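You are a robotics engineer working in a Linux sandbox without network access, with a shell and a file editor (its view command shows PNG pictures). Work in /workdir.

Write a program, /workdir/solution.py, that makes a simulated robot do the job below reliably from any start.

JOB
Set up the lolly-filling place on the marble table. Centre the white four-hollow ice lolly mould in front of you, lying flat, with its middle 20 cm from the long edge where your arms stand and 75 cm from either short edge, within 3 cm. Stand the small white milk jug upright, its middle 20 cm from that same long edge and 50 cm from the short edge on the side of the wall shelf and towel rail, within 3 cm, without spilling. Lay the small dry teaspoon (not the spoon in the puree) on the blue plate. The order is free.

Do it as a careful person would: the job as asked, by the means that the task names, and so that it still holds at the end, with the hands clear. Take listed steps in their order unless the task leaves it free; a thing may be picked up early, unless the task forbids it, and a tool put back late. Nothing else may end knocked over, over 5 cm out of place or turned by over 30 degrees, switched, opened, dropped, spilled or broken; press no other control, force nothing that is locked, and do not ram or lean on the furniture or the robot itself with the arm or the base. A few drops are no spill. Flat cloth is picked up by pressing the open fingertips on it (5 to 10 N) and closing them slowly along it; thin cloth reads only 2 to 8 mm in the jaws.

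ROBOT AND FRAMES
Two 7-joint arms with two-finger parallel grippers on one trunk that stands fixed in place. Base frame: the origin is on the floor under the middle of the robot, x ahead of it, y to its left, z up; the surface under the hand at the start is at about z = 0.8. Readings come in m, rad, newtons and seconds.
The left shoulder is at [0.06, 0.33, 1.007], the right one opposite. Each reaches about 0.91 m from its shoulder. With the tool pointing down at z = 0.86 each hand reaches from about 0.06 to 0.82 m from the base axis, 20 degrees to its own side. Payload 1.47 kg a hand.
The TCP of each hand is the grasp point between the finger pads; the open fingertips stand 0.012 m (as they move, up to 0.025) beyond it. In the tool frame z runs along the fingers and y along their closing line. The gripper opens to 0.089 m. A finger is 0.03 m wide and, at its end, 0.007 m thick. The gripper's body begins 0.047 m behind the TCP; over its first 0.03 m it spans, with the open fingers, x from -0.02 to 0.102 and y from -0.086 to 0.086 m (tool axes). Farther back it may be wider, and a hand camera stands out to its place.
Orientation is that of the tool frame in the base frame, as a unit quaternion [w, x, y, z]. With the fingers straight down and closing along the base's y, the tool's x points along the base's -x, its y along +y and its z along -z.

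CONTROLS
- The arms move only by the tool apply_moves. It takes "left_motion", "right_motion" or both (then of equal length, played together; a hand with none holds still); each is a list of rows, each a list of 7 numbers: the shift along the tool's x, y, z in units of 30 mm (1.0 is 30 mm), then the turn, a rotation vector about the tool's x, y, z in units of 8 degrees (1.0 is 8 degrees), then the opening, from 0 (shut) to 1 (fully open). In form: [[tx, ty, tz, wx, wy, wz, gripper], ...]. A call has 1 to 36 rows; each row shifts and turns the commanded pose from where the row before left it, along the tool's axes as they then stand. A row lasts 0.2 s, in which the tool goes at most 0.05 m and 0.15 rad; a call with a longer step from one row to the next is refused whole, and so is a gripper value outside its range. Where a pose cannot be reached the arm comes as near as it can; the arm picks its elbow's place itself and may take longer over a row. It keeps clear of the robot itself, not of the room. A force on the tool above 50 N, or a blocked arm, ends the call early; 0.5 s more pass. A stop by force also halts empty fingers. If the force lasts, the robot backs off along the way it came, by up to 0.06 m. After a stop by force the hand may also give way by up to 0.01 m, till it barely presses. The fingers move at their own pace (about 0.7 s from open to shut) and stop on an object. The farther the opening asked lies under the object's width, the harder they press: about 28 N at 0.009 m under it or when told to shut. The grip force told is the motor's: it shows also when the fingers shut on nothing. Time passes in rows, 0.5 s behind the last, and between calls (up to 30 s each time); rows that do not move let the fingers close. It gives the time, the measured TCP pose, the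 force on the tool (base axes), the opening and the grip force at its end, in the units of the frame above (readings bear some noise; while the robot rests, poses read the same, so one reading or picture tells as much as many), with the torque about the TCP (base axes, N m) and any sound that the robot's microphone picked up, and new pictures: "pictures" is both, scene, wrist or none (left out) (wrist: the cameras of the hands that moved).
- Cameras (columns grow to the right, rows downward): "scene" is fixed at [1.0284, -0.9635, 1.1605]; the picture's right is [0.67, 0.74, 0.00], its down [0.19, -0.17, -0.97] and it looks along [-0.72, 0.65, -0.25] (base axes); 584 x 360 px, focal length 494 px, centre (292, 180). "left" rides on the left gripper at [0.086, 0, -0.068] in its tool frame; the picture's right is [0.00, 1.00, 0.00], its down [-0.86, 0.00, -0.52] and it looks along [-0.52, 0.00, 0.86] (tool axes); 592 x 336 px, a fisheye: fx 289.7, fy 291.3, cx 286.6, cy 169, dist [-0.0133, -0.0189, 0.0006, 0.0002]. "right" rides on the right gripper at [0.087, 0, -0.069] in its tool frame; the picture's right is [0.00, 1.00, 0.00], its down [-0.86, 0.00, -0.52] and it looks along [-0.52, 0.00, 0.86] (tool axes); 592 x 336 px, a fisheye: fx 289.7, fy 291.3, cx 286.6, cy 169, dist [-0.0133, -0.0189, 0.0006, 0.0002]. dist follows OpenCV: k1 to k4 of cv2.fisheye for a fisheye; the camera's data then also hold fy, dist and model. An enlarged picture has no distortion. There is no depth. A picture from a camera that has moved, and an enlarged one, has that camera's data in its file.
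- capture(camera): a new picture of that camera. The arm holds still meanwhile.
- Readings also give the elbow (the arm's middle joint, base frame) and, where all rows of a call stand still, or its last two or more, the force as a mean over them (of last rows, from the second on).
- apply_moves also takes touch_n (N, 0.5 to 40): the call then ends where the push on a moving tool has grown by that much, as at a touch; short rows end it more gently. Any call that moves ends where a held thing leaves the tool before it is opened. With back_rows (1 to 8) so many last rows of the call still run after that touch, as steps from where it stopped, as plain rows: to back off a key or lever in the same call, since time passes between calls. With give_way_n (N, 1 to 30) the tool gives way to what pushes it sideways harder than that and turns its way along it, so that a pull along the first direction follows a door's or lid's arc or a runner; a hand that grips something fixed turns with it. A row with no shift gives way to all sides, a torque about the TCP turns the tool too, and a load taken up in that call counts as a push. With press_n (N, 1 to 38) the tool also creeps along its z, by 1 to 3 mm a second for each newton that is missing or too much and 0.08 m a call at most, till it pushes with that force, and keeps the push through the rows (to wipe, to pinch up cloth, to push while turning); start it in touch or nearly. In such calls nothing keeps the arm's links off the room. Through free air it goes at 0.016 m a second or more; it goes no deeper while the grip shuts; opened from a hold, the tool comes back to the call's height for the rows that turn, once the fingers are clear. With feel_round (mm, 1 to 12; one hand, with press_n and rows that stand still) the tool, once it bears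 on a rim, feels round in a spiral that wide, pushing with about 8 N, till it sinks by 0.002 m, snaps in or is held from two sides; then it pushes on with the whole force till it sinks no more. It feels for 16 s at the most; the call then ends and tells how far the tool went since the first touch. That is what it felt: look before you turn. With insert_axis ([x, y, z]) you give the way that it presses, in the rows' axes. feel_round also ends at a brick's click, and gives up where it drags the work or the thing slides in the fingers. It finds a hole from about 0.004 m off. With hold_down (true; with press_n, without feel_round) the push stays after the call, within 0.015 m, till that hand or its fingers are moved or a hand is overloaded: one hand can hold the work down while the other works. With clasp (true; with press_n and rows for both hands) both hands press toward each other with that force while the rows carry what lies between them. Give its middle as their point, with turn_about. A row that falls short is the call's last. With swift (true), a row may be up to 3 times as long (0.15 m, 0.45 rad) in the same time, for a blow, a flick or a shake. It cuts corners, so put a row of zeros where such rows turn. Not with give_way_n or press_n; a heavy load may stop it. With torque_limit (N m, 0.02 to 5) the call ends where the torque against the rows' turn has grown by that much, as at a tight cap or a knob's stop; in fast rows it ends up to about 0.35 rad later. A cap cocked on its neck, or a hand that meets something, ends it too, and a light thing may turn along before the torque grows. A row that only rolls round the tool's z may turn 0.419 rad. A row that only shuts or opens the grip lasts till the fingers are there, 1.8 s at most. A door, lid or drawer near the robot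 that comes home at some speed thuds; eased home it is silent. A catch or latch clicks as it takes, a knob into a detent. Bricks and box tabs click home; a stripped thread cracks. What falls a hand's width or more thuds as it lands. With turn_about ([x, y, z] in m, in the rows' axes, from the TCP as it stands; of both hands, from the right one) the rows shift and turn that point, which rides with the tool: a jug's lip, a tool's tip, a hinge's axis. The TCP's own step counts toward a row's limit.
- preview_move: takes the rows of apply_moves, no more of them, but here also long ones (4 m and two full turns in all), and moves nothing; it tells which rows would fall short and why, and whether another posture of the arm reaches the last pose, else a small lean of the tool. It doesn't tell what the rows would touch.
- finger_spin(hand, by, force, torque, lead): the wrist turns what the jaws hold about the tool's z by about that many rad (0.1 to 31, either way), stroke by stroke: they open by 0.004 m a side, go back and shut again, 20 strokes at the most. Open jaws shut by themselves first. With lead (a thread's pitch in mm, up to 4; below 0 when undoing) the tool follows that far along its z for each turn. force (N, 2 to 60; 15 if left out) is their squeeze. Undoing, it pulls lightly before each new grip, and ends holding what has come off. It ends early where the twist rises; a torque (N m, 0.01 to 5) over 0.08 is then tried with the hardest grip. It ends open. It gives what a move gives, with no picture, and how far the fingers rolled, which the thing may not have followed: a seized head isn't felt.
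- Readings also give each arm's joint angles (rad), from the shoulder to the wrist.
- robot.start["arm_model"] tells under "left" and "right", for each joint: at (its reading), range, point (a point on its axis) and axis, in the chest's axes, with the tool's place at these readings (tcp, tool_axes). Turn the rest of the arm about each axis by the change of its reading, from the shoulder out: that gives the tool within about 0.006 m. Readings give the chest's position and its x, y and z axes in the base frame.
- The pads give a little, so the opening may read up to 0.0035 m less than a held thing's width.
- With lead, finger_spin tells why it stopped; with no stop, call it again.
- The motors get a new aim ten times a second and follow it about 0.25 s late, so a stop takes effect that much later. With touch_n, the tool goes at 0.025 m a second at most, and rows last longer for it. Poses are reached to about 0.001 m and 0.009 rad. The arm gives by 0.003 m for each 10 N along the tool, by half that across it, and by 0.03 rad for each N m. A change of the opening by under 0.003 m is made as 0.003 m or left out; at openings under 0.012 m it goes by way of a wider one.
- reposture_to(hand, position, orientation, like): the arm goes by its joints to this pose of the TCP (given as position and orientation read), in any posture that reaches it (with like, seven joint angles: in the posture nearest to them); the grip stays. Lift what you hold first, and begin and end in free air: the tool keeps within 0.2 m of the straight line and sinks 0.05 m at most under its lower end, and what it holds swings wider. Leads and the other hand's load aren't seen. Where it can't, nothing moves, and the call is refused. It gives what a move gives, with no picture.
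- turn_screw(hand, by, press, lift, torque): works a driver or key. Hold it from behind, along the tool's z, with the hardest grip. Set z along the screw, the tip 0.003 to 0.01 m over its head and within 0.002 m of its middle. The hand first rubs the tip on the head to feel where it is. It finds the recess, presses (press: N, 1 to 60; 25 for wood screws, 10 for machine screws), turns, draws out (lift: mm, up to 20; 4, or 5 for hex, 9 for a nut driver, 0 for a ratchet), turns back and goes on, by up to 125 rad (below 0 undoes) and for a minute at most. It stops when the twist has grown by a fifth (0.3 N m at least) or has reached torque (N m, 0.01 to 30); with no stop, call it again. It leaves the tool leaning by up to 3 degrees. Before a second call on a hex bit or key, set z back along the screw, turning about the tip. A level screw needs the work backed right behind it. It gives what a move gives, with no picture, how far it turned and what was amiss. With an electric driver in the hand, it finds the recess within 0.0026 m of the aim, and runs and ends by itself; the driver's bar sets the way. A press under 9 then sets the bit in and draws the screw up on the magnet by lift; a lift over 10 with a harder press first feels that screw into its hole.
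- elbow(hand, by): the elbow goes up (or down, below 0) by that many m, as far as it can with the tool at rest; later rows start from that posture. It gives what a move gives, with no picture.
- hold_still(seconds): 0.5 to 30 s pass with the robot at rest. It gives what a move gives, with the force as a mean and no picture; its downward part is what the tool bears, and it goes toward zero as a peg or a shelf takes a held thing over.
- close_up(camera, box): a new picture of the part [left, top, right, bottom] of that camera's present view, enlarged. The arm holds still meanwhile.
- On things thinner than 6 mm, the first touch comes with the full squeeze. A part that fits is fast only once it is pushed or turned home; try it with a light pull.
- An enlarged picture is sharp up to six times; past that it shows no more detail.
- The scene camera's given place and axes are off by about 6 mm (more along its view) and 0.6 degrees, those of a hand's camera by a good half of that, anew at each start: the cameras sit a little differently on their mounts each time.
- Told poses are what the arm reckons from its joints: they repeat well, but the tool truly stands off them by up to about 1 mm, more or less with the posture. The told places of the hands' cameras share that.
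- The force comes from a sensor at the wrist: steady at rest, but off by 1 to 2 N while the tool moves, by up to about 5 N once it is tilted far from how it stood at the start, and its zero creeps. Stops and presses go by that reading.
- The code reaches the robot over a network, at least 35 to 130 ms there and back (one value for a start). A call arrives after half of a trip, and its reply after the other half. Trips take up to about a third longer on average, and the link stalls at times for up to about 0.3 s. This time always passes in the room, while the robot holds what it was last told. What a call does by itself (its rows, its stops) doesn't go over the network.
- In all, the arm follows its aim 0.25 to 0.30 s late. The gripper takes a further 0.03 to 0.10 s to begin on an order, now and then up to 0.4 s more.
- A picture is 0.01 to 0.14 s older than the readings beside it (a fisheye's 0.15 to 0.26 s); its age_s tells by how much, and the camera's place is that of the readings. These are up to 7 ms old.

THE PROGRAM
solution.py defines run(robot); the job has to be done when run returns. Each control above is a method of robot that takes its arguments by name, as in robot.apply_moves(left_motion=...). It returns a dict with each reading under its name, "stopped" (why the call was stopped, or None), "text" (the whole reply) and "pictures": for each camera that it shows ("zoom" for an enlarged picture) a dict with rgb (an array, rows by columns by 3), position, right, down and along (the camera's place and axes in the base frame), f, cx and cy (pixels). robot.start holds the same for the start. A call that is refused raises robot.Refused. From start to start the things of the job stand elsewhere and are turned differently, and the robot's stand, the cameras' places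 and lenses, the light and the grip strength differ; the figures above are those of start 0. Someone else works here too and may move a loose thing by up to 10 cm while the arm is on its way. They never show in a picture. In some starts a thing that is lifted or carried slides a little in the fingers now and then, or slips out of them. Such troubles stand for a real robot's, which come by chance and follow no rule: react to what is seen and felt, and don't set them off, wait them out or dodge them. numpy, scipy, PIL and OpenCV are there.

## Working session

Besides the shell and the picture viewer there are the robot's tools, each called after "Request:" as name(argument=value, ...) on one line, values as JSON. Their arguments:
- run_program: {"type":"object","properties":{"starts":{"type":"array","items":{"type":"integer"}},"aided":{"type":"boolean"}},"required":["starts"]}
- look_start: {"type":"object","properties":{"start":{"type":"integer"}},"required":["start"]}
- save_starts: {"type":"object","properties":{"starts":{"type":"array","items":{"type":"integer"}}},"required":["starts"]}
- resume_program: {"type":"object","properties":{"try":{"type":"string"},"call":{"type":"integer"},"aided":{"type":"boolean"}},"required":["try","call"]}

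Start 0 reads:
clock: 0.0
left_position: [0.4614, 0.0401, 1.0404]
left_orientation: [0.0, 0.0, 1.0, 0.0]
left_ft_force: [0.0, 0.0, 0.0]
left_moment: [0.0, 0.0, 0.0]
left_opening: 0.0888
left_grasp_force: 0.1
left_joint angles: [0.506, 0.054, 0.124, 1.768, -0.007, 1.321, -2.51]
left_elbow: [0.116, 0.292, 1.2971]
right_position: [0.238, -0.6891, 1.102]
right_orientation: [0.0, 0.0, 1.0, 0.0]
right_ft_force: [0.0, 0.0, 0.0]
right_moment: [0.0, 0.0, 0.0]
right_opening: 0.0888
right_grasp_force: 0.1
right_joint angles: [-1.068, -0.257, -0.037, 1.922, -0.009, 1.477, 2.039]
right_elbow: [0.047, -0.31, 1.3041]
chest position: [0.0, 0.0, 1.007]
chest axes: [[1.0, 0.0, 0.0], [0.0, 1.0, 0.0], [0.0, 0.0, 1.0]]
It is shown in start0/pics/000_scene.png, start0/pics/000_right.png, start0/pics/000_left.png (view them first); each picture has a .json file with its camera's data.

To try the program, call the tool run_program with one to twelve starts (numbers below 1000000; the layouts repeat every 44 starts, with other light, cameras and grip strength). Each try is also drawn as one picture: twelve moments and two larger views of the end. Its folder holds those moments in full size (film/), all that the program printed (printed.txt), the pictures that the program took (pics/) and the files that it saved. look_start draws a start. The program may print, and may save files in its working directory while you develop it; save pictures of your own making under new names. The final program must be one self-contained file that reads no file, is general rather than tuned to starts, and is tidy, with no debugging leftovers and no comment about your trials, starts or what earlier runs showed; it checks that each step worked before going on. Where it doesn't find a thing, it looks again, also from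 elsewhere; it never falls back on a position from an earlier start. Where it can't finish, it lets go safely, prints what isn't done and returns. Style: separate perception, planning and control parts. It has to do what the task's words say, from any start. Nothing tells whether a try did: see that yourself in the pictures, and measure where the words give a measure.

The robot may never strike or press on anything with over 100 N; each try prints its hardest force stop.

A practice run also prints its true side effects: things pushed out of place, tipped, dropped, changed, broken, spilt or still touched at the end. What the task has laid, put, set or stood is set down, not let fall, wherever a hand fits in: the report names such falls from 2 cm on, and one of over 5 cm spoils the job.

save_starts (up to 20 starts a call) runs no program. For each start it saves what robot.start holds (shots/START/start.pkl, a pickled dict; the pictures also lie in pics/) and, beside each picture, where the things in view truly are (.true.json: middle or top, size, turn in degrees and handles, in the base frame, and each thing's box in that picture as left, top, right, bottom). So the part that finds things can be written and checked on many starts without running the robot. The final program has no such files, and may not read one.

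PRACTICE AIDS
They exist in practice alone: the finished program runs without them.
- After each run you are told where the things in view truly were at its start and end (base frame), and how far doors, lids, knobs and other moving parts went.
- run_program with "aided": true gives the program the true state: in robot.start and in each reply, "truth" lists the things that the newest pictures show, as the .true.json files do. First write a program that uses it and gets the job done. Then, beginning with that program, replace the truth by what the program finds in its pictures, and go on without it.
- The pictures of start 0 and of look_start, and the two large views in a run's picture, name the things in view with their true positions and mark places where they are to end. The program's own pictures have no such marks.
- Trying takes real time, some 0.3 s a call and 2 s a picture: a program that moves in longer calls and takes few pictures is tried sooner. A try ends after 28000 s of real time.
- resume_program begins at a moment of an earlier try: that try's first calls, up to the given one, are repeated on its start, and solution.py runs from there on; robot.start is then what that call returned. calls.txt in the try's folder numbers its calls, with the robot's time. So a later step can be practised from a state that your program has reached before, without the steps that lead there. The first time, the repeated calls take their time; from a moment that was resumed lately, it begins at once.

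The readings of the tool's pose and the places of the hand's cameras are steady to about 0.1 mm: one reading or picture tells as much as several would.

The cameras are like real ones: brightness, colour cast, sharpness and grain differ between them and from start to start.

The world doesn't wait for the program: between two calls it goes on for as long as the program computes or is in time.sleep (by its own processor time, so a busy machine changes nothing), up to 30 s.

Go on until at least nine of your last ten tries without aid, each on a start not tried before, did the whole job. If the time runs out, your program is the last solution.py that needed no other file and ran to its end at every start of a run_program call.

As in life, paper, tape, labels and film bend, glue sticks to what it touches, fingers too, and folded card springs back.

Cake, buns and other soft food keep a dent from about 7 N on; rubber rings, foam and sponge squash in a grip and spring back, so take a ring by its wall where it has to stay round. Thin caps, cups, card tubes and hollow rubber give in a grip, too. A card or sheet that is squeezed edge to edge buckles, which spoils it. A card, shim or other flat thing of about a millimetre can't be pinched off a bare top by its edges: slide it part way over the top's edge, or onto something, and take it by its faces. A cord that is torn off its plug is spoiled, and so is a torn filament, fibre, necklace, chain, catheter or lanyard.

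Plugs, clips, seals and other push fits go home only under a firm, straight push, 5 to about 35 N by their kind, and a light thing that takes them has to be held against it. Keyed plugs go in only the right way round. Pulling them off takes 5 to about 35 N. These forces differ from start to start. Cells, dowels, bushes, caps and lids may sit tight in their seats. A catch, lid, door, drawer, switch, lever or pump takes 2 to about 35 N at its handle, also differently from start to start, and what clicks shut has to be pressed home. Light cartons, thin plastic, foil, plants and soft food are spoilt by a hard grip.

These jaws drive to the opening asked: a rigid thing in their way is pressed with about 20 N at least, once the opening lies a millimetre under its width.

```bash
cd /workdir; ls -laR . | head -50; cat start0/pics/*.json; nproc; free -g; python3 -c "import cv2, scipy, numpy; print(cv2.__version__, scipy.__version__, numpy.__version__)"; pip list 2>/dev/null
```

```text
.:
total 16
drwxr-xr-x  4 agent agent 4096 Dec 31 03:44 .
drwxr-xr-x 22 root  root  4096 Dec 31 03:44 ..
drwxr-xr-x  2 agent agent 4096 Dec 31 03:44 pics
drwxr-xr-x  3 agent agent 4096 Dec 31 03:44 start0

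./pics:
total 8
drwxr-xr-x 2 agent agent 4096 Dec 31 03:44 .
drwxr-xr-x 4 agent agent 4096 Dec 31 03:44 ..

./start0:
total 12
drwxr-xr-x 3 agent agent 4096 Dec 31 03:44 .
drwxr-xr-x 4 agent agent 4096 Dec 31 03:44 ..
drwxr-xr-x 2 agent agent 4096 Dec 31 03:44 pics

./start0/pics:
total 864
drwxr-xr-x 2 agent agent   4096 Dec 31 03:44 .
drwxr-xr-x 3 agent agent   4096 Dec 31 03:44 ..
-rw-r--r-- 1 agent agent    272 Jan  1  1970 000_left.json
-rw-r--r-- 1 agent agent 283283 Jan  1  1970 000_left.png
-rw-r--r-- 1 agent agent    274 Jan  1  1970 000_right.json
-rw-r--r-- 1 agent agent 302645 Jan  1  1970 000_right.png
-rw-r--r-- 1 agent agent    198 Jan  1  1970 000_scene.json
-rw-r--r-- 1 agent agent 272919 Jan  1  1970 000_scene.png
{"position": [0.3744, 0.0408, 1.1081], "right": [0.0001, 1.0, -0.001], "down": [0.8553, 0.0004, 0.5181], "along": [0.5181, -0.0009, -0.8553], "f": 289.7, "cx": 286.6, "cy": 169.0, "fy": 291.3, "dist": [-0.0133, -0.0189, 0.0006, 0.0002], "model": "fisheye", "age_s": 0.252}{"position": [0.152, -0.6889, 1.1716], "right": [-0.0002, 1.0, -0.0012], "down": [0.8549, 0.0008, 0.5188], "along": [0.5188, -0.0009, -0.8549], "f": 289.7, "cx": 286.6, "cy": 169.0, "fy": 291.3, "dist": [-0.0133, -0.0189, 0.0006, 0.0002], "model": "fisheye", "age_s": 0.238}{"position": [1.0284, -0.9635, 1.1605], "right": [0.6732, 0.7394, 0.0], "down": [0.1882, -0.1714, -0.9671], "along": [-0.7151, 0.6511, -0.2545], "f": 494.5, "cx": 292.0, "cy": 180.0, "age_s": 0.103}2
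               total        used        free      shared  buff/cache   available
Mem:               3           0           3           0           0           3
Swap:              0           0           0
4.12.0 1.16.1 2.3.5
```

View /workdir/start0/pics/000_scene.png

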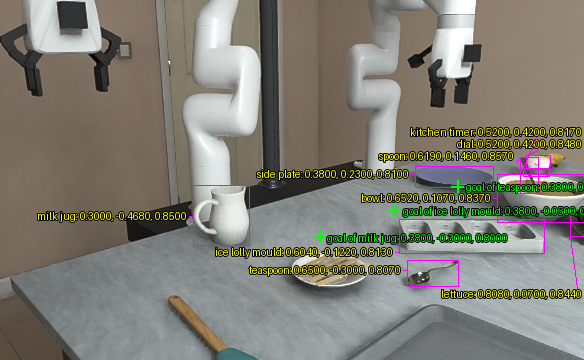

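View /workdir/start0/pics/000_right.png

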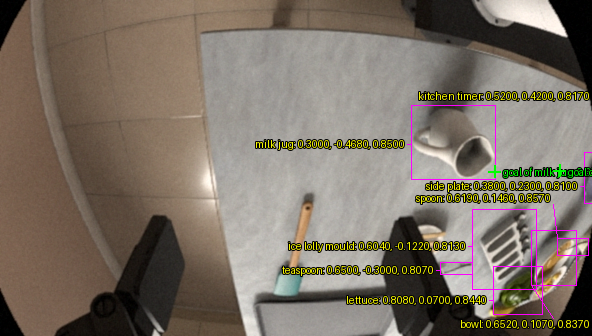

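View /workdir/start0/pics/000_left.png

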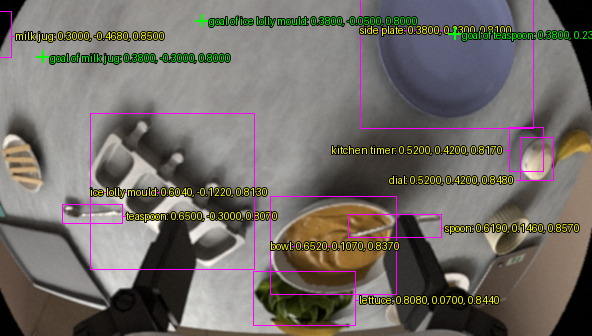

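Request:
save_starts(starts=[0,1,2,3,4,5,6,7,8,9,10,11,12,13,14,15,16,17,18,19])

```text
shots/0: start.pkl, pics/000_scene.true.json, pics/000_right.true.json, pics/000_left.true.json
shots/1: start.pkl, pics/000_scene.true.json, pics/000_right.true.json, pics/000_left.true.json
shots/2: start.pkl, pics/000_scene.true.json, pics/000_right.true.json, pics/000_left.true.json
shots/3: start.pkl, pics/000_scene.true.json, pics/000_right.true.json, pics/000_left.true.json
shots/4: start.pkl, pics/000_scene.true.json, pics/000_right.true.json, pics/000_left.true.json
shots/5: start.pkl, pics/000_scene.true.json, pics/000_right.true.json, pics/000_left.true.json
shots/6: start.pkl, pics/000_scene.true.json, pics/000_right.true.json, pics/000_left.true.json
shots/7: start.pkl, pics/000_scene.true.json, pics/000_right.true.json, pics/000_left.true.json
shots/8: start.pkl, pics/000_scene.true.json, pics/000_right.true.json, pics/000_left.true.json
shots/9: start.pkl, pics/000_scene.true.json, pics/000_right.true.json, pics/000_left.true.json
shots/10: start.pkl, pics/000_scene.true.json, pics/000_right.true.json, pics/000_left.true.json
shots/11: start.pkl, pics/000_scene.true.json, pics/000_right.true.json, pics/000_left.true.json
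shots/12: start.pkl, pics/000_scene.true.json, pics/000_right.true.json, pics/000_left.true.json
shots/13: start.pkl, pics/000_scene.true.json, pics/000_right.true.json, pics/000_left.true.json
shots/14: start.pkl, pics/000_scene.true.json, pics/000_right.true.json, pics/000_left.true.json
shots/15: start.pkl, pics/000_scene.true.json, pics/000_right.true.json, pics/000_left.true.json
shots/16: start.pkl, pics/000_scene.true.json, pics/000_right.true.json, pics/000_left.true.json
shots/17: start.pkl, pics/000_scene.true.json, pics/000_right.true.json, pics/000_left.true.json
shots/18: start.pkl, pics/000_scene.true.json, pics/000_right.true.json, pics/000_left.true.json
shots/19: start.pkl, pics/000_scene.true.json, pics/000_right.true.json, pics/000_left.true.json
```

```bash
cd /workdir; ls shots/0 shots/0/pics; cat shots/0/pics/000_scene.true.json; echo; python3 -c "
import pickle
d=pickle.load(open('shots/0/start.pkl','rb'))
for k,v in d.items():
    if k=='pictures':
        for c,p in v.items(): print(c,{a:(b if a!='rgb' else b.shape) for a,b in p.items()})
    else: print(k,repr(v))
"
```

```text
shots/0:
pics
start.pkl

shots/0/pics:
000_left.json
000_left.png
000_left.true.json
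000_right.json
000_right.png
000_right.true.json
000_scene.json
000_scene.png
000_scene.true.json
{"time_s": 0.0, "things": [{"name": "milk jug", "centre": [0.3, -0.468, 0.85], "size": [0.115, 0.075, 0.1], "yaw": -90.0, "tilt": 0, "foot_top_z": [0.8, 0.9], "handles": [[0.3, -0.521, 0.864]], "box": [193, 185, 249, 245]}, {"name": "marble table", "top": [0.6, -0.05, 0.8], "size": [1.46, 0.81], "yaw": -90.0}, {"name": "teaspoon", "centre": [0.65, -0.3, 0.807], "size": [0.14, 0.029, 0.014], "yaw": -90.0, "tilt": 0, "foot_top_z": [0.8, 0.814], "handles": [[0.65, -0.281, 0.807]], "box": [407, 260, 458, 286]}, {"name": "dessert plate", "top": [0.38, 0.23, 0.806], "size": [0.117, 0.117], "yaw": -90.0}, {"name": "ice lolly mould", "centre": [0.604, -0.122, 0.813], "size": [0.241, 0.134, 0.026], "yaw": -137.0, "tilt": 0, "foot_top_z": [0.8, 0.826], "box": [399, 219, 544, 253]}, {"name": "spoon", "centre": [0.619, 0.146, 0.857], "size": [0.189, 0.039, 0.018], "yaw": -50.0, "tilt": 32, "foot_top_z": [0.8, 0.915], "handles": [[0.604, 0.163, 0.871]], "box": [520, 157, 538, 193]}, {"name": "bowl", "centre": [0.652, 0.107, 0.837], "size": [0.176, 0.176, 0.073], "yaw": -90.0, "tilt": 0, "foot_top_z": [0.8, 0.873], "box": [497, 174, 584, 222]}, {"name": "side plate", "centre": [0.38, 0.23, 0.81], "size": [0.2, 0.197, 0.02], "yaw": -90.0, "tilt": 0, "foot_top_z": [0.8, 0.82], "box": [415, 166, 493, 187]}, {"name": "lettuce", "centre": [0.808, 0.07, 0.844], "size": [0.177, 0.166, 0.088], "yaw": -90.0, "tilt": 0, "foot_top_z": [0.8, 0.888], "box": [570, 209, 584, 236]}, {"name": "dial", "centre": [0.52, 0.42, 0.848], "moves": "turns", "axis": [0.0, 0.0, -1.0], "pivot": [0.52, 0.42, 0.839], "now": 0.0, "shut_open": [0.0, 355.0], "box": [526, 155, 550, 169]}, {"name": "kitchen timer", "centre":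 [0.52, 0.42, 0.817], "size": [0.062, 0.062, 0.034], "yaw": -102.0, "tilt": 0, "foot_top_z": [0.8, 0.834], "box": [523, 168, 549, 176]}]}
stopped None
text 'clock: 0.0\nleft_position: [0.4614, 0.0401, 1.0404]\nleft_orientation: [0.0, 0.0, 1.0, 0.0]\nleft_ft_force: [0.0, 0.0, 0.0]\nleft_moment: [0.0, 0.0, 0.0]\nleft_opening: 0.0888\nleft_grasp_force: 0.1\nleft_joint angles: [0.506, 0.054, 0.124, 1.768, -0.007, 1.321, -2.51]\nleft_elbow: [0.116, 0.292, 1.2971]\nright_position: [0.238, -0.6891, 1.102]\nright_orientation: [0.0, 0.0, 1.0, 0.0]\nright_ft_force: [0.0, 0.0, 0.0]\nright_moment: [0.0, 0.0, 0.0]\nright_opening: 0.0888\nright_grasp_force: 0.1\nright_joint angles: [-1.068, -0.257, -0.037, 1.922, -0.009, 1.477, 2.039]\nright_elbow: [0.047, -0.31, 1.3041]\nchest position: [0.0, 0.0, 1.007]\nchest axes: [[1.0, 0.0, 0.0], [0.0, 1.0, 0.0], [0.0, 0.0, 1.0]]'
clock 0.0
left_position [0.4614, 0.0401, 1.0404]
left_orientation [0.0, 0.0, 1.0, 0.0]
left_ft_force [0.0, 0.0, 0.0]
left_moment [0.0, 0.0, 0.0]
left_opening 0.0888
left_grasp_force 0.1
left_joint angles [0.506, 0.054, 0.124, 1.768, -0.007, 1.321, -2.51]
left_elbow [0.116, 0.292, 1.2971]
right_position [0.238, -0.6891, 1.102]
right_orientation [0.0, 0.0, 1.0, 0.0]
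right_ft_force [0.0, 0.0, 0.0]
right_moment [0.0, 0.0, 0.0]
right_opening 0.0888
right_grasp_force 0.1
right_joint angles [-1.068, -0.257, -0.037, 1.922, -0.009, 1.477, 2.039]
right_elbow [0.047, -0.31, 1.3041]
chest position [0.0, 0.0, 1.007]
chest axes [[1.0, 0.0, 0.0], [0.0, 1.0, 0.0], [0.0, 0.0, 1.0]]
scene {'position': array([ 1.0284, -0.9635,  1.1605]), 'right': array([0.6732, 0.7394, 0.    ]), 'down': array([ 0.1882, -0.1714, -0.9671]), 'along': array([-0.7151,  0.6511, -0.2545]), 'f': 494.5, 'cx': 292.0, 'cy': 180.0, 'age_s': 0.103, 'rgb': (360, 584, 3)}
right {'position': array([ 0.152 , -0.6889,  1.1716]), 'right': array([-2.0e-04,  1.0e+00, -1.2e-03]), 'down': array([8.549e-01, 8.000e-04, 5.188e-01]), 'along': array([ 0.5188, -0.0009, -0.8549]), 'f': 289.7, 'cx': 286.6, 'cy': 169.0, 'fy': 291.3, 'dist': array([-0.0133, -0.0189,  0.0006,  0.0002]), 'model': 'fisheye', 'age_s': 0.238, 'rgb': (336, 592, 3)}
left {'position': array([0.3744, 0.0408, 1.1081]), 'right': array([ 1.e-04,  1.e+00, -1.e-03]), 'down': array([8.553e-01, 4.000e-04, 5.181e-01]), 'along': array([ 0.5181, -0.0009, -0.8553]), 'f': 289.7, 'cx': 286.6, 'cy': 169.0, 'fy': 291.3, 'dist': array([-0.0133, -0.0189,  0.0006,  0.0002]), 'model': 'fisheye', 'age_s': 0.252, 'rgb': (336, 592, 3)}
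arm_model {'left': {'at': [0.50632, 0.05358, 0.12322, 1.76767, -0.00698, 1.32069, -2.50996], 'range': [[-3.05433, 3.05433], [-2.02458, 2.05949], [-3.05433, 3.05433], [-0.05236, 3.15905], [-3.05433, 3.05433], [-1.65806, 3.10669], [-3.05433, 3.05433]], 'point': [[0.06, 0.33, 0.0], [0.06, 0.33, 0.0], [0.0737, 0.3224, 0.2926], [0.1161, 0.2915, 0.2898], [0.3998, 0.0848, 0.2801], [0.3998, 0.0848, 0.2801], [0.4612, 0.0399, 0.1832]], 'axis': [[0.0, 0.0, -1.0], [0.485, 0.8745, 0.0], [-0.0468, 0.026, -0.9986], [0.5887, 0.8083, -0.0066], [-0.7822, 0.5718, 0.2474], [0.5902, 0.8073, 0.0002], [-0.0002, -0.0001, 1.0]], 'slides': [False, False, False, False, False, False, False], 'tcp': [0.4612, 0.04, 0.0334], 'tool_axes': [[-1.0, -0.0003, -0.0002], [-0.0003, 1.0, 0.0001], [0.0002, 0.0001, -1.0]]}, 'right': {'at': [-1.06779, -0.25709, -0.03683, 1.92108, -0.00908, 1.47707, 2.03889], 'range': [[-3.05433, 3.05433], [-2.02458, 2.05949], [-3.05433, 3.05433], [-0.05236, 3.15905], [-3.05433, 3.05433], [-1.65806, 3.10669], [-3.05433, 3.05433]], 'point': [[0.06, -0.33, 0.0], [0.06, -0.33, 0.0], [0.0241, -0.2648, 0.2834], [0.0469, -0.3101, 0.2967], [0.2034, -0.6212, 0.3419], [0.2034, -0.6212, 0.3419], [0.2378, -0.689, 0.2449]], 'axis': [[0.0, 0.0, 1.0], [0.8761, 0.4821, 0.0], [-0.1226, 0.2227, 0.9672], [0.8926, 0.4507, 0.0093], [0.4495, -0.8884, -0.0934], [0.8923, 0.4515, 0.0003], [0.0004, -0.0001, -1.0]], 'slides': [False, False, False, False, False, False, False], 'tcp': [0.2379, -0.689, 0.0951], 'tool_axes': [[-1.0, -0.0003, -0.0004], [-0.0003, 1.0, -0.0001], [0.0004, -0.0001, -1.0]]}}
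```

Request:
save_starts(starts=[20,21,22,23,24,25,26,27,28,29,30,31])

```text
shots/20: start.pkl, pics/000_scene.true.json, pics/000_right.true.json, pics/000_left.true.json
shots/21: start.pkl, pics/000_scene.true.json, pics/000_right.true.json, pics/000_left.true.json
shots/22: start.pkl, pics/000_scene.true.json, pics/000_right.true.json, pics/000_left.true.json
shots/23: start.pkl, pics/000_scene.true.json, pics/000_right.true.json, pics/000_left.true.json
shots/24: start.pkl, pics/000_scene.true.json, pics/000_right.true.json, pics/000_left.true.json
shots/25: start.pkl, pics/000_scene.true.json, pics/000_right.true.json, pics/000_left.true.json
shots/26: start.pkl, pics/000_scene.true.json, pics/000_right.true.json, pics/000_left.true.json
shots/27: start.pkl, pics/000_scene.true.json, pics/000_right.true.json, pics/000_left.true.json
shots/28: start.pkl, pics/000_scene.true.json, pics/000_right.true.json, pics/000_left.true.json
shots/29: start.pkl, pics/000_scene.true.json, pics/000_right.true.json, pics/000_left.true.json
shots/30: start.pkl, pics/000_scene.true.json, pics/000_right.true.json, pics/000_left.true.json
shots/31: start.pkl, pics/000_scene.true.json, pics/000_right.true.json, pics/000_left.true.json
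```

```bash
cd /workdir; cat > summ.py <<'E'
import json,pickle,sys,glob,os
for s in sorted(int(os.path.basename(p)) for p in glob.glob('shots/*')):
    T={}
    for c in ('scene','left','right'):
        for t in json.load(open(f'shots/{s}/pics/000_{c}.true.json'))['things']:
            T[t['name']]=t
    d=pickle.load(open(f'shots/{s}/start.pkl','rb'))
    print('==',s,'L',d['left_position'],'R',d['right_position'],'cam',d['pictures']['scene']['position'],d['pictures']['scene']['along'], d['chest position'])
    for n,t in T.items():
        if n in('dial','dessert plate'):continue
        print('   ',n,t.get('centre',t.get('top')),t.get('size'),t.get('yaw'),t.get('handles',''))
E
python3 summ.py | head -230
```

```text
== 0 L [0.4614, 0.0401, 1.0404] R [0.238, -0.6891, 1.102] cam [ 1.0284 -0.9635  1.1605] [-0.7151  0.6511 -0.2545] [0.0, 0.0, 1.007]
    milk jug [0.3, -0.468, 0.85] [0.115, 0.075, 0.1] -90.0 [[0.3, -0.521, 0.864]]
    marble table [0.6, -0.05, 0.8] [1.46, 0.81] -90.0 
    teaspoon [0.65, -0.3, 0.807] [0.14, 0.029, 0.014] -90.0 [[0.65, -0.281, 0.807]]
    ice lolly mould [0.604, -0.122, 0.813] [0.241, 0.134, 0.026] -137.0 
    spoon [0.619, 0.146, 0.857] [0.189, 0.039, 0.018] -50.0 [[0.604, 0.163, 0.871]]
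    bowl [0.652, 0.107, 0.837] [0.176, 0.176, 0.073] -90.0 
    side plate [0.38, 0.23, 0.81] [0.2, 0.197, 0.02] -90.0 
    lettuce [0.808, 0.07, 0.844] [0.177, 0.166, 0.088] -90.0 
    kitchen timer [0.52, 0.42, 0.817] [0.062, 0.062, 0.034] -102.0 
== 1 L [0.3889, 0.0473, 1.0507] R [0.472, -0.2679, 1.0075] cam [ 0.6411 -0.9144  1.3306] [-0.2262  0.8636 -0.4505] [0.0001, -0.0, 1.0069]
    milk jug [0.4, -0.418, 0.85] [0.115, 0.075, 0.1] -90.0 [[0.4, -0.472, 0.864]]
    marble table [0.7, 0.0, 0.8] [1.46, 0.81] -90.0 
    teaspoon [0.75, -0.25, 0.807] [0.14, 0.029, 0.014] -90.0 [[0.75, -0.231, 0.807]]
    ice lolly mould [0.704, -0.072, 0.813] [0.241, 0.134, 0.026] -137.0 
    lolly stick [0.676, -0.385, 0.821] [0.113, 0.01, 0.002] -94.0 
    saucer [0.645, -0.385, 0.81] [0.12, 0.118, 0.02] -90.0 
    side plate [0.48, 0.28, 0.81] [0.2, 0.197, 0.02] -90.0 
    spoon [0.719, 0.196, 0.857] [0.189, 0.039, 0.018] -50.0 [[0.704, 0.213, 0.871]]
    bowl [0.752, 0.157, 0.837] [0.176, 0.176, 0.073] -90.0 
== 2 L [0.3732, 0.1191, 1.0717] R [0.4316, -0.1669, 1.0406] cam [ 0.8422 -0.8114  1.1647] [-0.4536  0.841  -0.295 ] [0.0002, -0.0, 1.0069]
    milk jug [0.4, -0.318, 0.85] [0.115, 0.075, 0.1] -90.0 [[0.4, -0.372, 0.864]]
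    marble table [0.7, 0.1, 0.8] [1.46, 0.81] -90.0 
    teaspoon [0.75, -0.15, 0.807] [0.14, 0.029, 0.014] -90.0 [[0.75, -0.131, 0.807]]
    ice lolly mould [0.704, 0.028, 0.813] [0.241, 0.134, 0.026] -137.0 
    lolly stick [0.676, -0.285, 0.821] [0.113, 0.01, 0.002] -94.0 
    saucer [0.645, -0.285, 0.81] [0.12, 0.118, 0.02] -90.0 
    side plate [0.48, 0.38, 0.81] [0.2, 0.197, 0.02] -90.0 
== 3 L [0.4455, 0.1255, 1.0421] R [0.3921, -0.2461, 1.1167] cam [ 1.1831 -0.9956  1.1659] [-0.6794  0.7047 -0.2045] [-0.0001, 0.0001, 1.007]
    milk jug [0.3, -0.368, 0.85] [0.115, 0.075, 0.1] -90.0 [[0.3, -0.422, 0.864]]
    marble table [0.6, 0.05, 0.8] [1.46, 0.81] -90.0 
    teaspoon [0.65, -0.2, 0.807] [0.14, 0.029, 0.014] -90.0 [[0.65, -0.181, 0.807]]
    ice lolly mould [0.604, -0.022, 0.813] [0.241, 0.134, 0.026] -137.0 
    spoon [0.619, 0.246, 0.857] [0.189, 0.039, 0.018] -50.0 [[0.604, 0.263, 0.871]]
    bowl [0.652, 0.207, 0.837] [0.176, 0.176, 0.073] -90.0 
    side plate [0.38, 0.33, 0.81] [0.2, 0.197, 0.02] -90.0 
    lolly stick [0.576, -0.335, 0.821] [0.113, 0.01, 0.002] -94.0 
    saucer [0.545, -0.335, 0.81] [0.12, 0.118, 0.02] -90.0 
    lettuce [0.808, 0.169, 0.844] [0.177, 0.166, 0.088] -90.0 
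== 4 L [0.4887, 0.0808, 1.045] R [0.3678, -0.2808, 1.1124] cam [ 0.8501 -0.8745  1.1236] [-0.5412  0.804  -0.2464] [-0.0001, 0.0001, 1.0069]
    milk jug [0.3, -0.418, 0.85] [0.115, 0.075, 0.1] -90.0 [[0.3, -0.472, 0.864]]
    marble table [0.6, 0.0, 0.8] [1.46, 0.81] -90.0 
    teaspoon [0.65, -0.25, 0.807] [0.14, 0.029, 0.014] -90.0 [[0.65, -0.231, 0.807]]
    ice lolly mould [0.604, -0.072, 0.813] [0.241, 0.134, 0.026] -137.0 
    spoon [0.619, 0.196, 0.857] [0.189, 0.039, 0.018] -50.0 [[0.604, 0.213, 0.871]]
    bowl [0.652, 0.157, 0.837] [0.176, 0.176, 0.073] -90.0 
    side plate [0.38, 0.28, 0.81] [0.2, 0.197, 0.02] -90.0 
    lolly stick [0.576, -0.385, 0.821] [0.113, 0.01, 0.002] -94.0 
    saucer [0.545, -0.385, 0.81] [0.12, 0.118, 0.02] -90.0 
    lettuce [0.808, 0.119, 0.844] [0.177, 0.166, 0.088] -90.0 
== 5 L [0.4309, 0.169, 1.0132] R [0.4504, -0.1072, 1.0147] cam [0.3076 0.953  1.3345] [ 0.0394 -0.872  -0.4879] [-0.0001, 0.0002, 1.007]
    milk jug [0.3, -0.268, 0.85] [0.115, 0.075, 0.1] -90.0 [[0.3, -0.322, 0.864]]
    marble table [0.6, 0.15, 0.8] [1.46, 0.81] -90.0 
    teaspoon [0.65, -0.1, 0.807] [0.14, 0.029, 0.014] -90.0 [[0.65, -0.081, 0.807]]
    ice lolly mould [0.604, 0.078, 0.813] [0.241, 0.134, 0.026] -137.0 
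    lolly stick [0.576, -0.235, 0.821] [0.113, 0.01, 0.002] -94.0 
    saucer [0.545, -0.235, 0.81] [0.12, 0.118, 0.02] -90.0 
    spoon [0.619, 0.346, 0.857] [0.189, 0.039, 0.018] -50.0 [[0.604, 0.363, 0.871]]
    bowl [0.652, 0.307, 0.837] [0.176, 0.176, 0.073] -90.0 
    side plate [0.38, 0.43, 0.81] [0.2, 0.197, 0.02] -90.0 
    lettuce [0.808, 0.269, 0.844] [0.177, 0.166, 0.088] -90.0 
    silicone spatula [0.57, -0.47, 0.806] [0.266, 0.054, 0.013] -8.0 [[0.521, -0.463, 0.807]]
== 6 L [0.3736, 0.1163, 1.0667] R [0.4025, -0.2279, 1.0906] cam [ 1.0333 -0.6919  1.1753] [-0.7045  0.6318 -0.3234] [-0.0, -0.0001, 1.007]
    milk jug [0.35, -0.368, 0.85] [0.115, 0.075, 0.1] -90.0 [[0.35, -0.422, 0.864]]
    marble table [0.65, 0.05, 0.8] [1.46, 0.81] -90.0 
    teaspoon [0.7, -0.2, 0.807] [0.14, 0.029, 0.014] -90.0 [[0.7, -0.181, 0.807]]
    ice lolly mould [0.654, -0.022, 0.813] [0.241, 0.134, 0.026] -137.0 
    lolly stick [0.626, -0.335, 0.821] [0.113, 0.01, 0.002] -94.0 
    side plate [0.43, 0.33, 0.81] [0.2, 0.197, 0.02] -90.0 
    saucer [0.595, -0.335, 0.81] [0.12, 0.118, 0.02] -90.0 
    spoon [0.669, 0.246, 0.857] [0.189, 0.039, 0.018] -50.0 [[0.654, 0.263, 0.871]]
    bowl [0.702, 0.207, 0.837] [0.176, 0.176, 0.073] -90.0 
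== 7 L [0.4341, 0.254, 1.0074] R [0.3731, -0.1195, 1.0781] cam [ 0.8426 -0.6988  1.2721] [-0.5567  0.7163 -0.4207] [-0.0001, 0.0001, 1.0069]
    milk jug [0.3, -0.268, 0.85] [0.115, 0.075, 0.1] -90.0 [[0.3, -0.322, 0.864]]
    marble table [0.6, 0.15, 0.8] [1.46, 0.81] -90.0 
    teaspoon [0.65, -0.1, 0.807] [0.14, 0.029, 0.014] -90.0 [[0.65, -0.081, 0.807]]
    ice lolly mould [0.604, 0.078, 0.813] [0.241, 0.134, 0.026] -137.0 
    spoon [0.619, 0.346, 0.857] [0.189, 0.039, 0.018] -50.0 [[0.604, 0.363, 0.871]]
    side plate [0.38, 0.43, 0.81] [0.2, 0.197, 0.02] -90.0 
    bowl [0.652, 0.307, 0.837] [0.176, 0.176, 0.073] -90.0 
    lolly stick [0.576, -0.235, 0.821] [0.113, 0.01, 0.002] -94.0 
    saucer [0.545, -0.235, 0.81] [0.12, 0.118, 0.02] -90.0 
    lettuce [0.808, 0.269, 0.844] [0.177, 0.166, 0.088] -90.0 
    kitchen timer [0.52, 0.62, 0.817] [0.062, 0.062, 0.034] -102.0 
== 8 L [0.4551, 0.0847, 1.0147] R [0.5096, -0.3393, 1.013] cam [ 1.042  -0.748   1.2122] [-0.692   0.6283 -0.3554] [0.0, 0.0, 1.007]
    milk jug [0.35, -0.418, 0.85] [0.115, 0.075, 0.1] -90.0 [[0.35, -0.472, 0.864]]
    marble table [0.65, 0.0, 0.8] [1.46, 0.81] -90.0 
    teaspoon [0.7, -0.25, 0.807] [0.14, 0.029, 0.014] -90.0 [[0.7, -0.231, 0.807]]
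    ice lolly mould [0.654, -0.072, 0.813] [0.241, 0.134, 0.026] -137.0 
    lolly stick [0.626, -0.385, 0.821] [0.113, 0.01, 0.002] -94.0 
    saucer [0.595, -0.385, 0.81] [0.12, 0.118, 0.02] -90.0 
    side plate [0.43, 0.28, 0.81] [0.2, 0.197, 0.02] -90.0 
    spoon [0.669, 0.196, 0.857] [0.189, 0.039, 0.018] -50.0 [[0.654, 0.213, 0.871]]
    bowl [0.702, 0.157, 0.837] [0.176, 0.176, 0.073] -90.0 
    silicone spatula [0.62, -0.62, 0.806] [0.266, 0.054, 0.013] -8.0 [[0.571, -0.613, 0.807]]
    lettuce [0.858, 0.119, 0.844] [0.177, 0.166, 0.088] -90.0 
== 9 L [0.4494, 0.1108, 1.0444] R [0.4104, -0.2145, 1.0664] cam [ 0.7885 -0.7993  1.2557] [-0.4939  0.7591 -0.424 ] [-0.0001, -0.0001, 1.007]
    milk jug [0.3, -0.368, 0.85] [0.115, 0.075, 0.1] -90.0 [[0.3, -0.422, 0.864]]
    marble table [0.6, 0.05, 0.8] [1.46, 0.81] -90.0 
    teaspoon [0.65, -0.2, 0.807] [0.14, 0.029, 0.014] -90.0 [[0.65, -0.181, 0.807]]
    ice lolly mould [0.604, -0.022, 0.813] [0.241, 0.134, 0.026] -137.0 
    lolly stick [0.576, -0.335, 0.821] [0.113, 0.01, 0.002] -94.0 
    spoon [0.619, 0.246, 0.857] [0.189, 0.039, 0.018] -50.0 [[0.604, 0.263, 0.871]]
    bowl [0.652, 0.207, 0.837] [0.176, 0.176, 0.073] -90.0 
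    saucer [0.545, -0.335, 0.81] [0.12, 0.118, 0.02] -90.0 
    side plate [0.38, 0.33, 0.81] [0.2, 0.197, 0.02] -90.0 
    lettuce [0.808, 0.169, 0.844] [0.177, 0.166, 0.088] -90.0 
== 10 L [0.4598, 0.0533, 0.986] R [0.3698, -0.2783, 1.0872] cam [ 1.0487 -1.1677  1.4696] [-0.477   0.7629 -0.4364] [-0.0, 0.0, 1.0069]
    milk jug [0.4, -0.468, 0.85] [0.115, 0.075, 0.1] -90.0 [[0.4, -0.522, 0.864]]
    marble table [0.7, -0.05, 0.8] [1.46, 0.81] -90.0 
    teaspoon [0.75, -0.3, 0.807] [0.14, 0.029, 0.014] -90.0 [[0.75, -0.281, 0.807]]
    ice lolly mould [0.704, -0.122, 0.813] [0.241, 0.134, 0.026] -137.0 
    side plate [0.48, 0.23, 0.81] [0.2, 0.197, 0.02] -90.0 
    spoon [0.719, 0.146, 0.857] [0.189, 0.039, 0.018] -50.0 [[0.704, 0.163, 0.871]]
    bowl [0.752, 0.107, 0.837] [0.176, 0.176, 0.073] -90.0 
    lolly stick [0.676, -0.435, 0.821] [0.113, 0.01, 0.002] -94.0 
    saucer [0.645, -0.435, 0.81] [0.12, 0.118, 0.02] -90.0 
    kitchen timer [0.62, 0.42, 0.817] [0.062, 0.062, 0.034] -102.0 
== 11 L [0.3682, 0.133, 1.0796] R [0.3495, -0.1759, 1.1008] cam [ 0.9131 -0.7604  1.1177] [-0.5803  0.7774 -0.2425] [-0.0, 0.0001, 1.0068]
    milk jug [0.35, -0.318, 0.85] [0.115, 0.075, 0.1] -90.0 [[0.35, -0.371, 0.864]]
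    marble table [0.65, 0.1, 0.8] [1.46, 0.81] -90.0 
    teaspoon [0.7, -0.15, 0.807] [0.14, 0.029, 0.014] -90.0 [[0.7, -0.131, 0.807]]
    ice lolly mould [0.654, 0.028, 0.813] [0.241, 0.134, 0.026] -137.0 
    lolly stick [0.626, -0.285, 0.821] [0.113, 0.01, 0.002] -94.0 
    side plate [0.43, 0.38, 0.81] [0.2, 0.197, 0.02] -90.0 
    saucer [0.595, -0.285, 0.81] [0.12, 0.118, 0.02] -90.0 
    spoon [0.669, 0.296, 0.857] [0.189, 0.039, 0.018] -50.0 [[0.654, 0.313, 0.871]]
    bowl [0.702, 0.257, 0.837] [0.176, 0.176, 0.073] -90.0 
== 12 L [0.4618, 0.0292, 1.1078] R [0.4236, -0.3668, 1.0684] cam [ 0.9286 -0.7663  1.2989] [-0.6217  0.6442 -0.4456] [-0.0001, -0.0001, 1.007]
    milk jug [0.3, -0.418, 0.85] [0.115, 0.075, 0.1] -90.0 [[0.3, -0.472, 0.864]]
    marble table [0.6, 0.0, 0.8] [1.46, 0.81] -90.0 
    teaspoon [0.65, -0.25, 0.807] [0.14, 0.029, 0.014] -90.0 [[0.65, -0.231, 0.807]]
    ice lolly mould [0.604, -0.072, 0.813] [0.241, 0.134, 0.026] -137.0 
    lolly stick [0.576, -0.385, 0.821] [0.113, 0.01, 0.002] -94.0 
    saucer [0.545, -0.385, 0.81] [0.12, 0.118, 0.02] -90.0 
    spoon [0.619, 0.196, 0.857] [0.189, 0.039, 0.018] -50.0 [[0.604, 0.213, 0.871]]
    bowl [0.652, 0.157, 0.837] [0.176, 0.176, 0.073] -90.0 
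    side plate [0.38, 0.28, 0.81] [0.2, 0.197, 0.02] -90.0 
    silicone spatula [0.57, -0.62, 0.806] [0.266, 0.054, 0.013] -8.0 [[0.521, -0.613, 0.807]]
== 13 L [0.3903, 0.0316, 1.0496] R [0.4677, -0.4252, 1.0111] cam [ 0.7921 -0.9262  1.2301] [-0.4695  0.7996 -0.3745] [-0.0, -0.0002, 1.007]
    milk jug [0.3, -0.468, 0.85] [0.115, 0.075, 0.1] -90.0 [[0.3, -0.522, 0.864]]
    marble table [0.6, -0.05, 0.8] [1.46, 0.81] -90.0 
    teaspoon [0.65, -0.3, 0.807] [0.14, 0.029, 0.014] -90.0 [[0.65, -0.281, 0.807]]
    ice lolly mould [0.604, -0.122, 0.813] [0.241, 0.134, 0.026] -137.0 
    lolly stick [0.576, -0.435, 0.821] [0.113, 0.01, 0.002] -94.0 
    saucer [0.545, -0.435, 0.81] [0.12, 0.118, 0.02] -90.0 
    side plate [0.38, 0.23, 0.81] [0.2, 0.197, 0.02] -90.0 
    spoon [0.619, 0.146, 0.857] [0.189, 0.039, 0.018] -50.0 [[0.604, 0.163, 0.871]]
    bowl [0.652, 0.107, 0.837] [0.176, 0.176, 0.073] -90.0 
    silicone spatula [0.57, -0.67, 0.806] [0.266, 0.054, 0.013] -8.0 [[0.521, -0.663, 0.807]]
== 14 L [0.4573, 0.0714, 1.0253] R [0.4081, -0.3063, 1.0906] cam [ 1.0396 -0.7018  1.2242] [-0.7325  0.5644 -0.3808] [-0.0, 0.0, 1.0069]
    milk jug [0.3, -0.418, 0.85] [0.115, 0.075, 0.1] -90.0 [[0.3, -0.472, 0.864]]
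    marble table [0.6, 0.0, 0.8] [1.46, 0.81] -90.0 
    teaspoon [0.65, -0.25, 0.807] [0.14, 0.029, 0.014] -90.0 [[0.65, -0.231, 0.807]]
    ice lolly mould [0.604, -0.072, 0.813] [0.241, 0.134, 0.026] -137.0 
    spoon [0.619, 0.196, 0.857] [0.189, 0.039, 0.018] -50.0 [[0.604, 0.213, 0.871]]
    bowl [0.652, 0.157, 0.837] [0.176, 0.176, 0.073] -90.0 
    lolly stick [0.576, -0.385, 0.821] [0.113, 0.01, 0.002] -94.0 
    side plate [0.38, 0.28, 0.81] [0.2, 0.197, 0.02] -90.0 
    saucer [0.545, -0.385, 0.81] [0.12, 0.118, 0.02] -90.0 
    lettuce [0.808, 0.119, 0.844] [0.177, 0.166, 0.088] -90.0 
== 15 L [0.444, 0.129, 1.0358] R [0.4199, -0.1946, 1.0433] cam [ 0.2248 -0.8142  1.3197] [ 0.2035  0.8704 -0.4484] [-0.0002, 0.0, 1.007]
    milk jug [0.3, -0.318, 0.85] [0.115, 0.075, 0.1] -90.0 [[0.3, -0.372, 0.864]]
    marble table [0.6, 0.1, 0.8] [1.46, 0.81] -90.0 
    teaspoon [0.65, -0.15, 0.807] [0.14, 0.029, 0.014] -90.0 [[0.65, -0.131, 0.807]]
    ice lolly mould [0.604, 0.028, 0.813] [0.241, 0.134, 0.026] -137.0 
    lolly stick [0.576, -0.285, 0.821] [0.113, 0.01, 0.002] -94.0 
    saucer [0.545, -0.285, 0.81] [0.12, 0.118, 0.02] -90.0 
    spoon [0.619, 0.296, 0.857] [0.189, 0.039, 0.018] -50.0 [[0.604, 0.313, 0.871]]
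    bowl [0.652, 0.257, 0.837] [0.176, 0.176, 0.073] -90.0 
    side plate [0.38, 0.38, 0.81] [0.2, 0.197, 0.02] -90.0 
    lettuce [0.808, 0.219, 0.844] [0.177, 0.166, 0.088] -90.0 
    silicone spatula [0.57, -0.52, 0.806] [0.266, 0.054, 0.013] -8.0 [[0.521, -0.513, 0.807]]
== 16 L [0.3785, 0.0994, 1.0781] R [0.3943, -0.2414, 1.1058] cam [ 0.8339 -0.8399  1.0977] [-0.4933  0.8432 -0.2135] [0.0, 0.0, 1.0071]
    milk jug [0.35, -0.368, 0.85] [0.115, 0.075, 0.1] -90.0 [[0.35, -0.422, 0.864]]
    marble table [0.65, 0.05, 0.8] [1.46, 0.81] -90.0 
    teaspoon [0.7, -0.2, 0.807] [0.14, 0.029, 0.014] -90.0 [[0.7, -0.181, 0.807]]
    ice lolly mould [0.654, -0.022, 0.813] [0.241, 0.134, 0.026] -137.0 
    lolly stick [0.626, -0.335, 0.821] [0.113, 0.01, 0.002] -94.0 
    side plate [0.43, 0.33, 0.81] [0.2, 0.197, 0.02] -90.0 
    saucer [0.595, -0.335, 0.81] [0.12, 0.118, 0.02] -90.0 
    spoon [0.669, 0.246, 0.857] [0.189, 0.039, 0.018] -50.0 [[0.654, 0.263, 0.871]]
    bowl [0.702, 0.207, 0.837] [0.176, 0.176, 0.073] -90.0 
== 17 L [0.4508, 0.1041, 1.0183] R [0.3922, -0.3325, 1.0904] cam [ 0.6767 -0.9362  1.1858] [-0.3573  0.876  -0.3239] [-0.0002, -0.0001, 1.0071]
    milk jug [0.3, -0.418, 0.85] [0.115, 0.075, 0.1] -90.0 [[0.3, -0.472, 0.864]]
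    marble table [0.6, 0.0, 0.8] [1.46, 0.81] -90.0 
    teaspoon [0.65, -0.25, 0.807] [0.14, 0.029, 0.014] -90.0 [[0.65, -0.231, 0.807]]
    ice lolly mould [0.604, -0.072, 0.813] [0.241, 0.134, 0.026] -137.0 
    spoon [0.619, 0.196, 0.857] [0.189, 0.039, 0.018] -50.0 [[0.604, 0.213, 0.871]]
    bowl [0.652, 0.157, 0.837] [0.176, 0.176, 0.073] -90.0 
    side plate [0.38, 0.28, 0.81] [0.2, 0.197, 0.02] -90.0 
    lolly stick [0.576, -0.385, 0.821] [0.113, 0.01, 0.002] -94.0 
    saucer [0.545, -0.385, 0.81] [0.12, 0.118, 0.02] -90.0 
    lettuce [0.808, 0.119, 0.844] [0.177, 0.166, 0.088] -90.0 
    kitchen timer [0.52, 0.47, 0.817] [0.062, 0.062, 0.034] -102.0 
== 18 L [0.4209, 0.1919, 1.0481] R [0.3505, -0.1744, 1.1095] cam [ 0.4283 -0.8492  1.2693] [-0.116   0.918  -0.3792] [-0.0001, -0.0, 1.0069]
    milk jug [0.3, -0.318, 0.85] [0.115, 0.075, 0.1] -90.0 [[0.3, -0.371, 0.864]]
    marble table [0.6, 0.1, 0.8] [1.46, 0.81] -90.0 
    teaspoon [0.65, -0.15, 0.807] [0.14, 0.029, 0.014] -90.0 [[0.65, -0.131, 0.807]]
    ice lolly mould [0.604, 0.028, 0.813] [0.241, 0.134, 0.026] -137.0 
    side plate [0.38, 0.38, 0.81] [0.2, 0.197, 0.02] -90.0 
    spoon [0.619, 0.296, 0.857] [0.189, 0.039, 0.018] -50.0 [[0.604, 0.313, 0.871]]
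    bowl [0.652, 0.257, 0.837] [0.176, 0.176, 0.073] -90.0 
    lolly stick [0.576, -0.285, 0.821] [0.113, 0.01, 0.002] -94.0 
    saucer [0.545, -0.285, 0.81] [0.12, 0.118, 0.02] -90.0 
    lettuce [0.808, 0.22, 0.844] [0.177, 0.166, 0.088] -90.0 
== 19 L [0.4392, 0.1442, 1.0112] R [0.3637, -0.1456, 1.104] cam [ 0.5777 -0.864   1.1488] [-0.2766  0.9225 -0.2692] [-0.0001, -0.0002, 1.007]
    milk jug [0.3, -0.318, 0.85] [0.115, 0.075, 0.1] -90.0 [[0.3, -0.372, 0.864]]
    marble table [0.6, 0.1, 0.8] [1.46, 0.81] -90.0 
    teaspoon [0.65, -0.15, 0.807] [0.14, 0.029, 0.014] -90.0 [[0.65, -0.131, 0.807]]
    ice lolly mould [0.604, 0.028, 0.813] [0.241, 0.134, 0.026] -137.0 
    spoon [0.619, 0.296, 0.857] [0.189, 0.039, 0.018] -50.0 [[0.604, 0.313, 0.871]]
    bowl [0.652, 0.257, 0.837] [0.176, 0.176, 0.073] -90.0 
    side plate [0.38, 0.38, 0.81] [0.2, 0.197, 0.02] -90.0 
    lolly stick [0.576, -0.285, 0.821] [0.113, 0.01, 0.002] -94.0 
    saucer [0.545, -0.285, 0.81] [0.12, 0.118, 0.02] -90.0 
    lettuce [0.808, 0.219, 0.844] [0.177, 0.166, 0.088] -90.0 
== 20 L [0.4203, 0.1941, 1.0888] R [0.3991, -0.2336, 1.0514] cam [ 1.0107 -0.6472  1.1336] [-0.7333  0.6248 -0.2682] [-0.0, 0.0002, 1.007]
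    milk jug [0.3, -0.318, 0.85] [0.115, 0.075, 0.1] -90.0 [[0.3, -0.372, 0.864]]
    marble table [0.6, 0.1, 0.8] [1.46, 0.81] -90.0 
    teaspoon [0.65, -0.15, 0.807] [0.14, 0.029, 0.014] -90.0 [[0.65, -0.131, 0.807]]
    ice lolly mould [0.604, 0.028, 0.813] [0.241, 0.134, 0.026] -137.0 
    lolly stick [0.576, -0.285, 0.821] [0.113, 0.01, 0.002] -94.0 
    saucer [0.545, -0.285, 0.81] [0.12, 0.118, 0.02] -90.0 
    spoon [0.619, 0.296, 0.857] [0.189, 0.039, 0.018] -50.0 [[0.604, 0.313, 0.871]]
    side plate [0.38, 0.38, 0.81] [0.2, 0.197, 0.02] -90.0 
    bowl [0.652, 0.257, 0.837] [0.176, 0.176, 0.073] -90.0 
    silicone spatula [0.57, -0.52, 0.806] [0.266, 0.054, 0.013] -8.0 [[0.521, -0.513, 0.807]]
== 21 L [0.3692, 0.1288, 1.1162] R [0.3609, -0.1517, 1.1091] cam [ 0.9328 -0.7379  1.2602] [-0.5489  0.7312 -0.405 ] [0.0, 0.0, 1.007]
    milk jug [0.4, -0.318, 0.85] [0.115, 0.075, 0.1] -90.0 [[0.4, -0.371, 0.864]]Exception ignored on flushing sys.stdout:
BrokenPipeError: [Errno 32] Broken pipe
```

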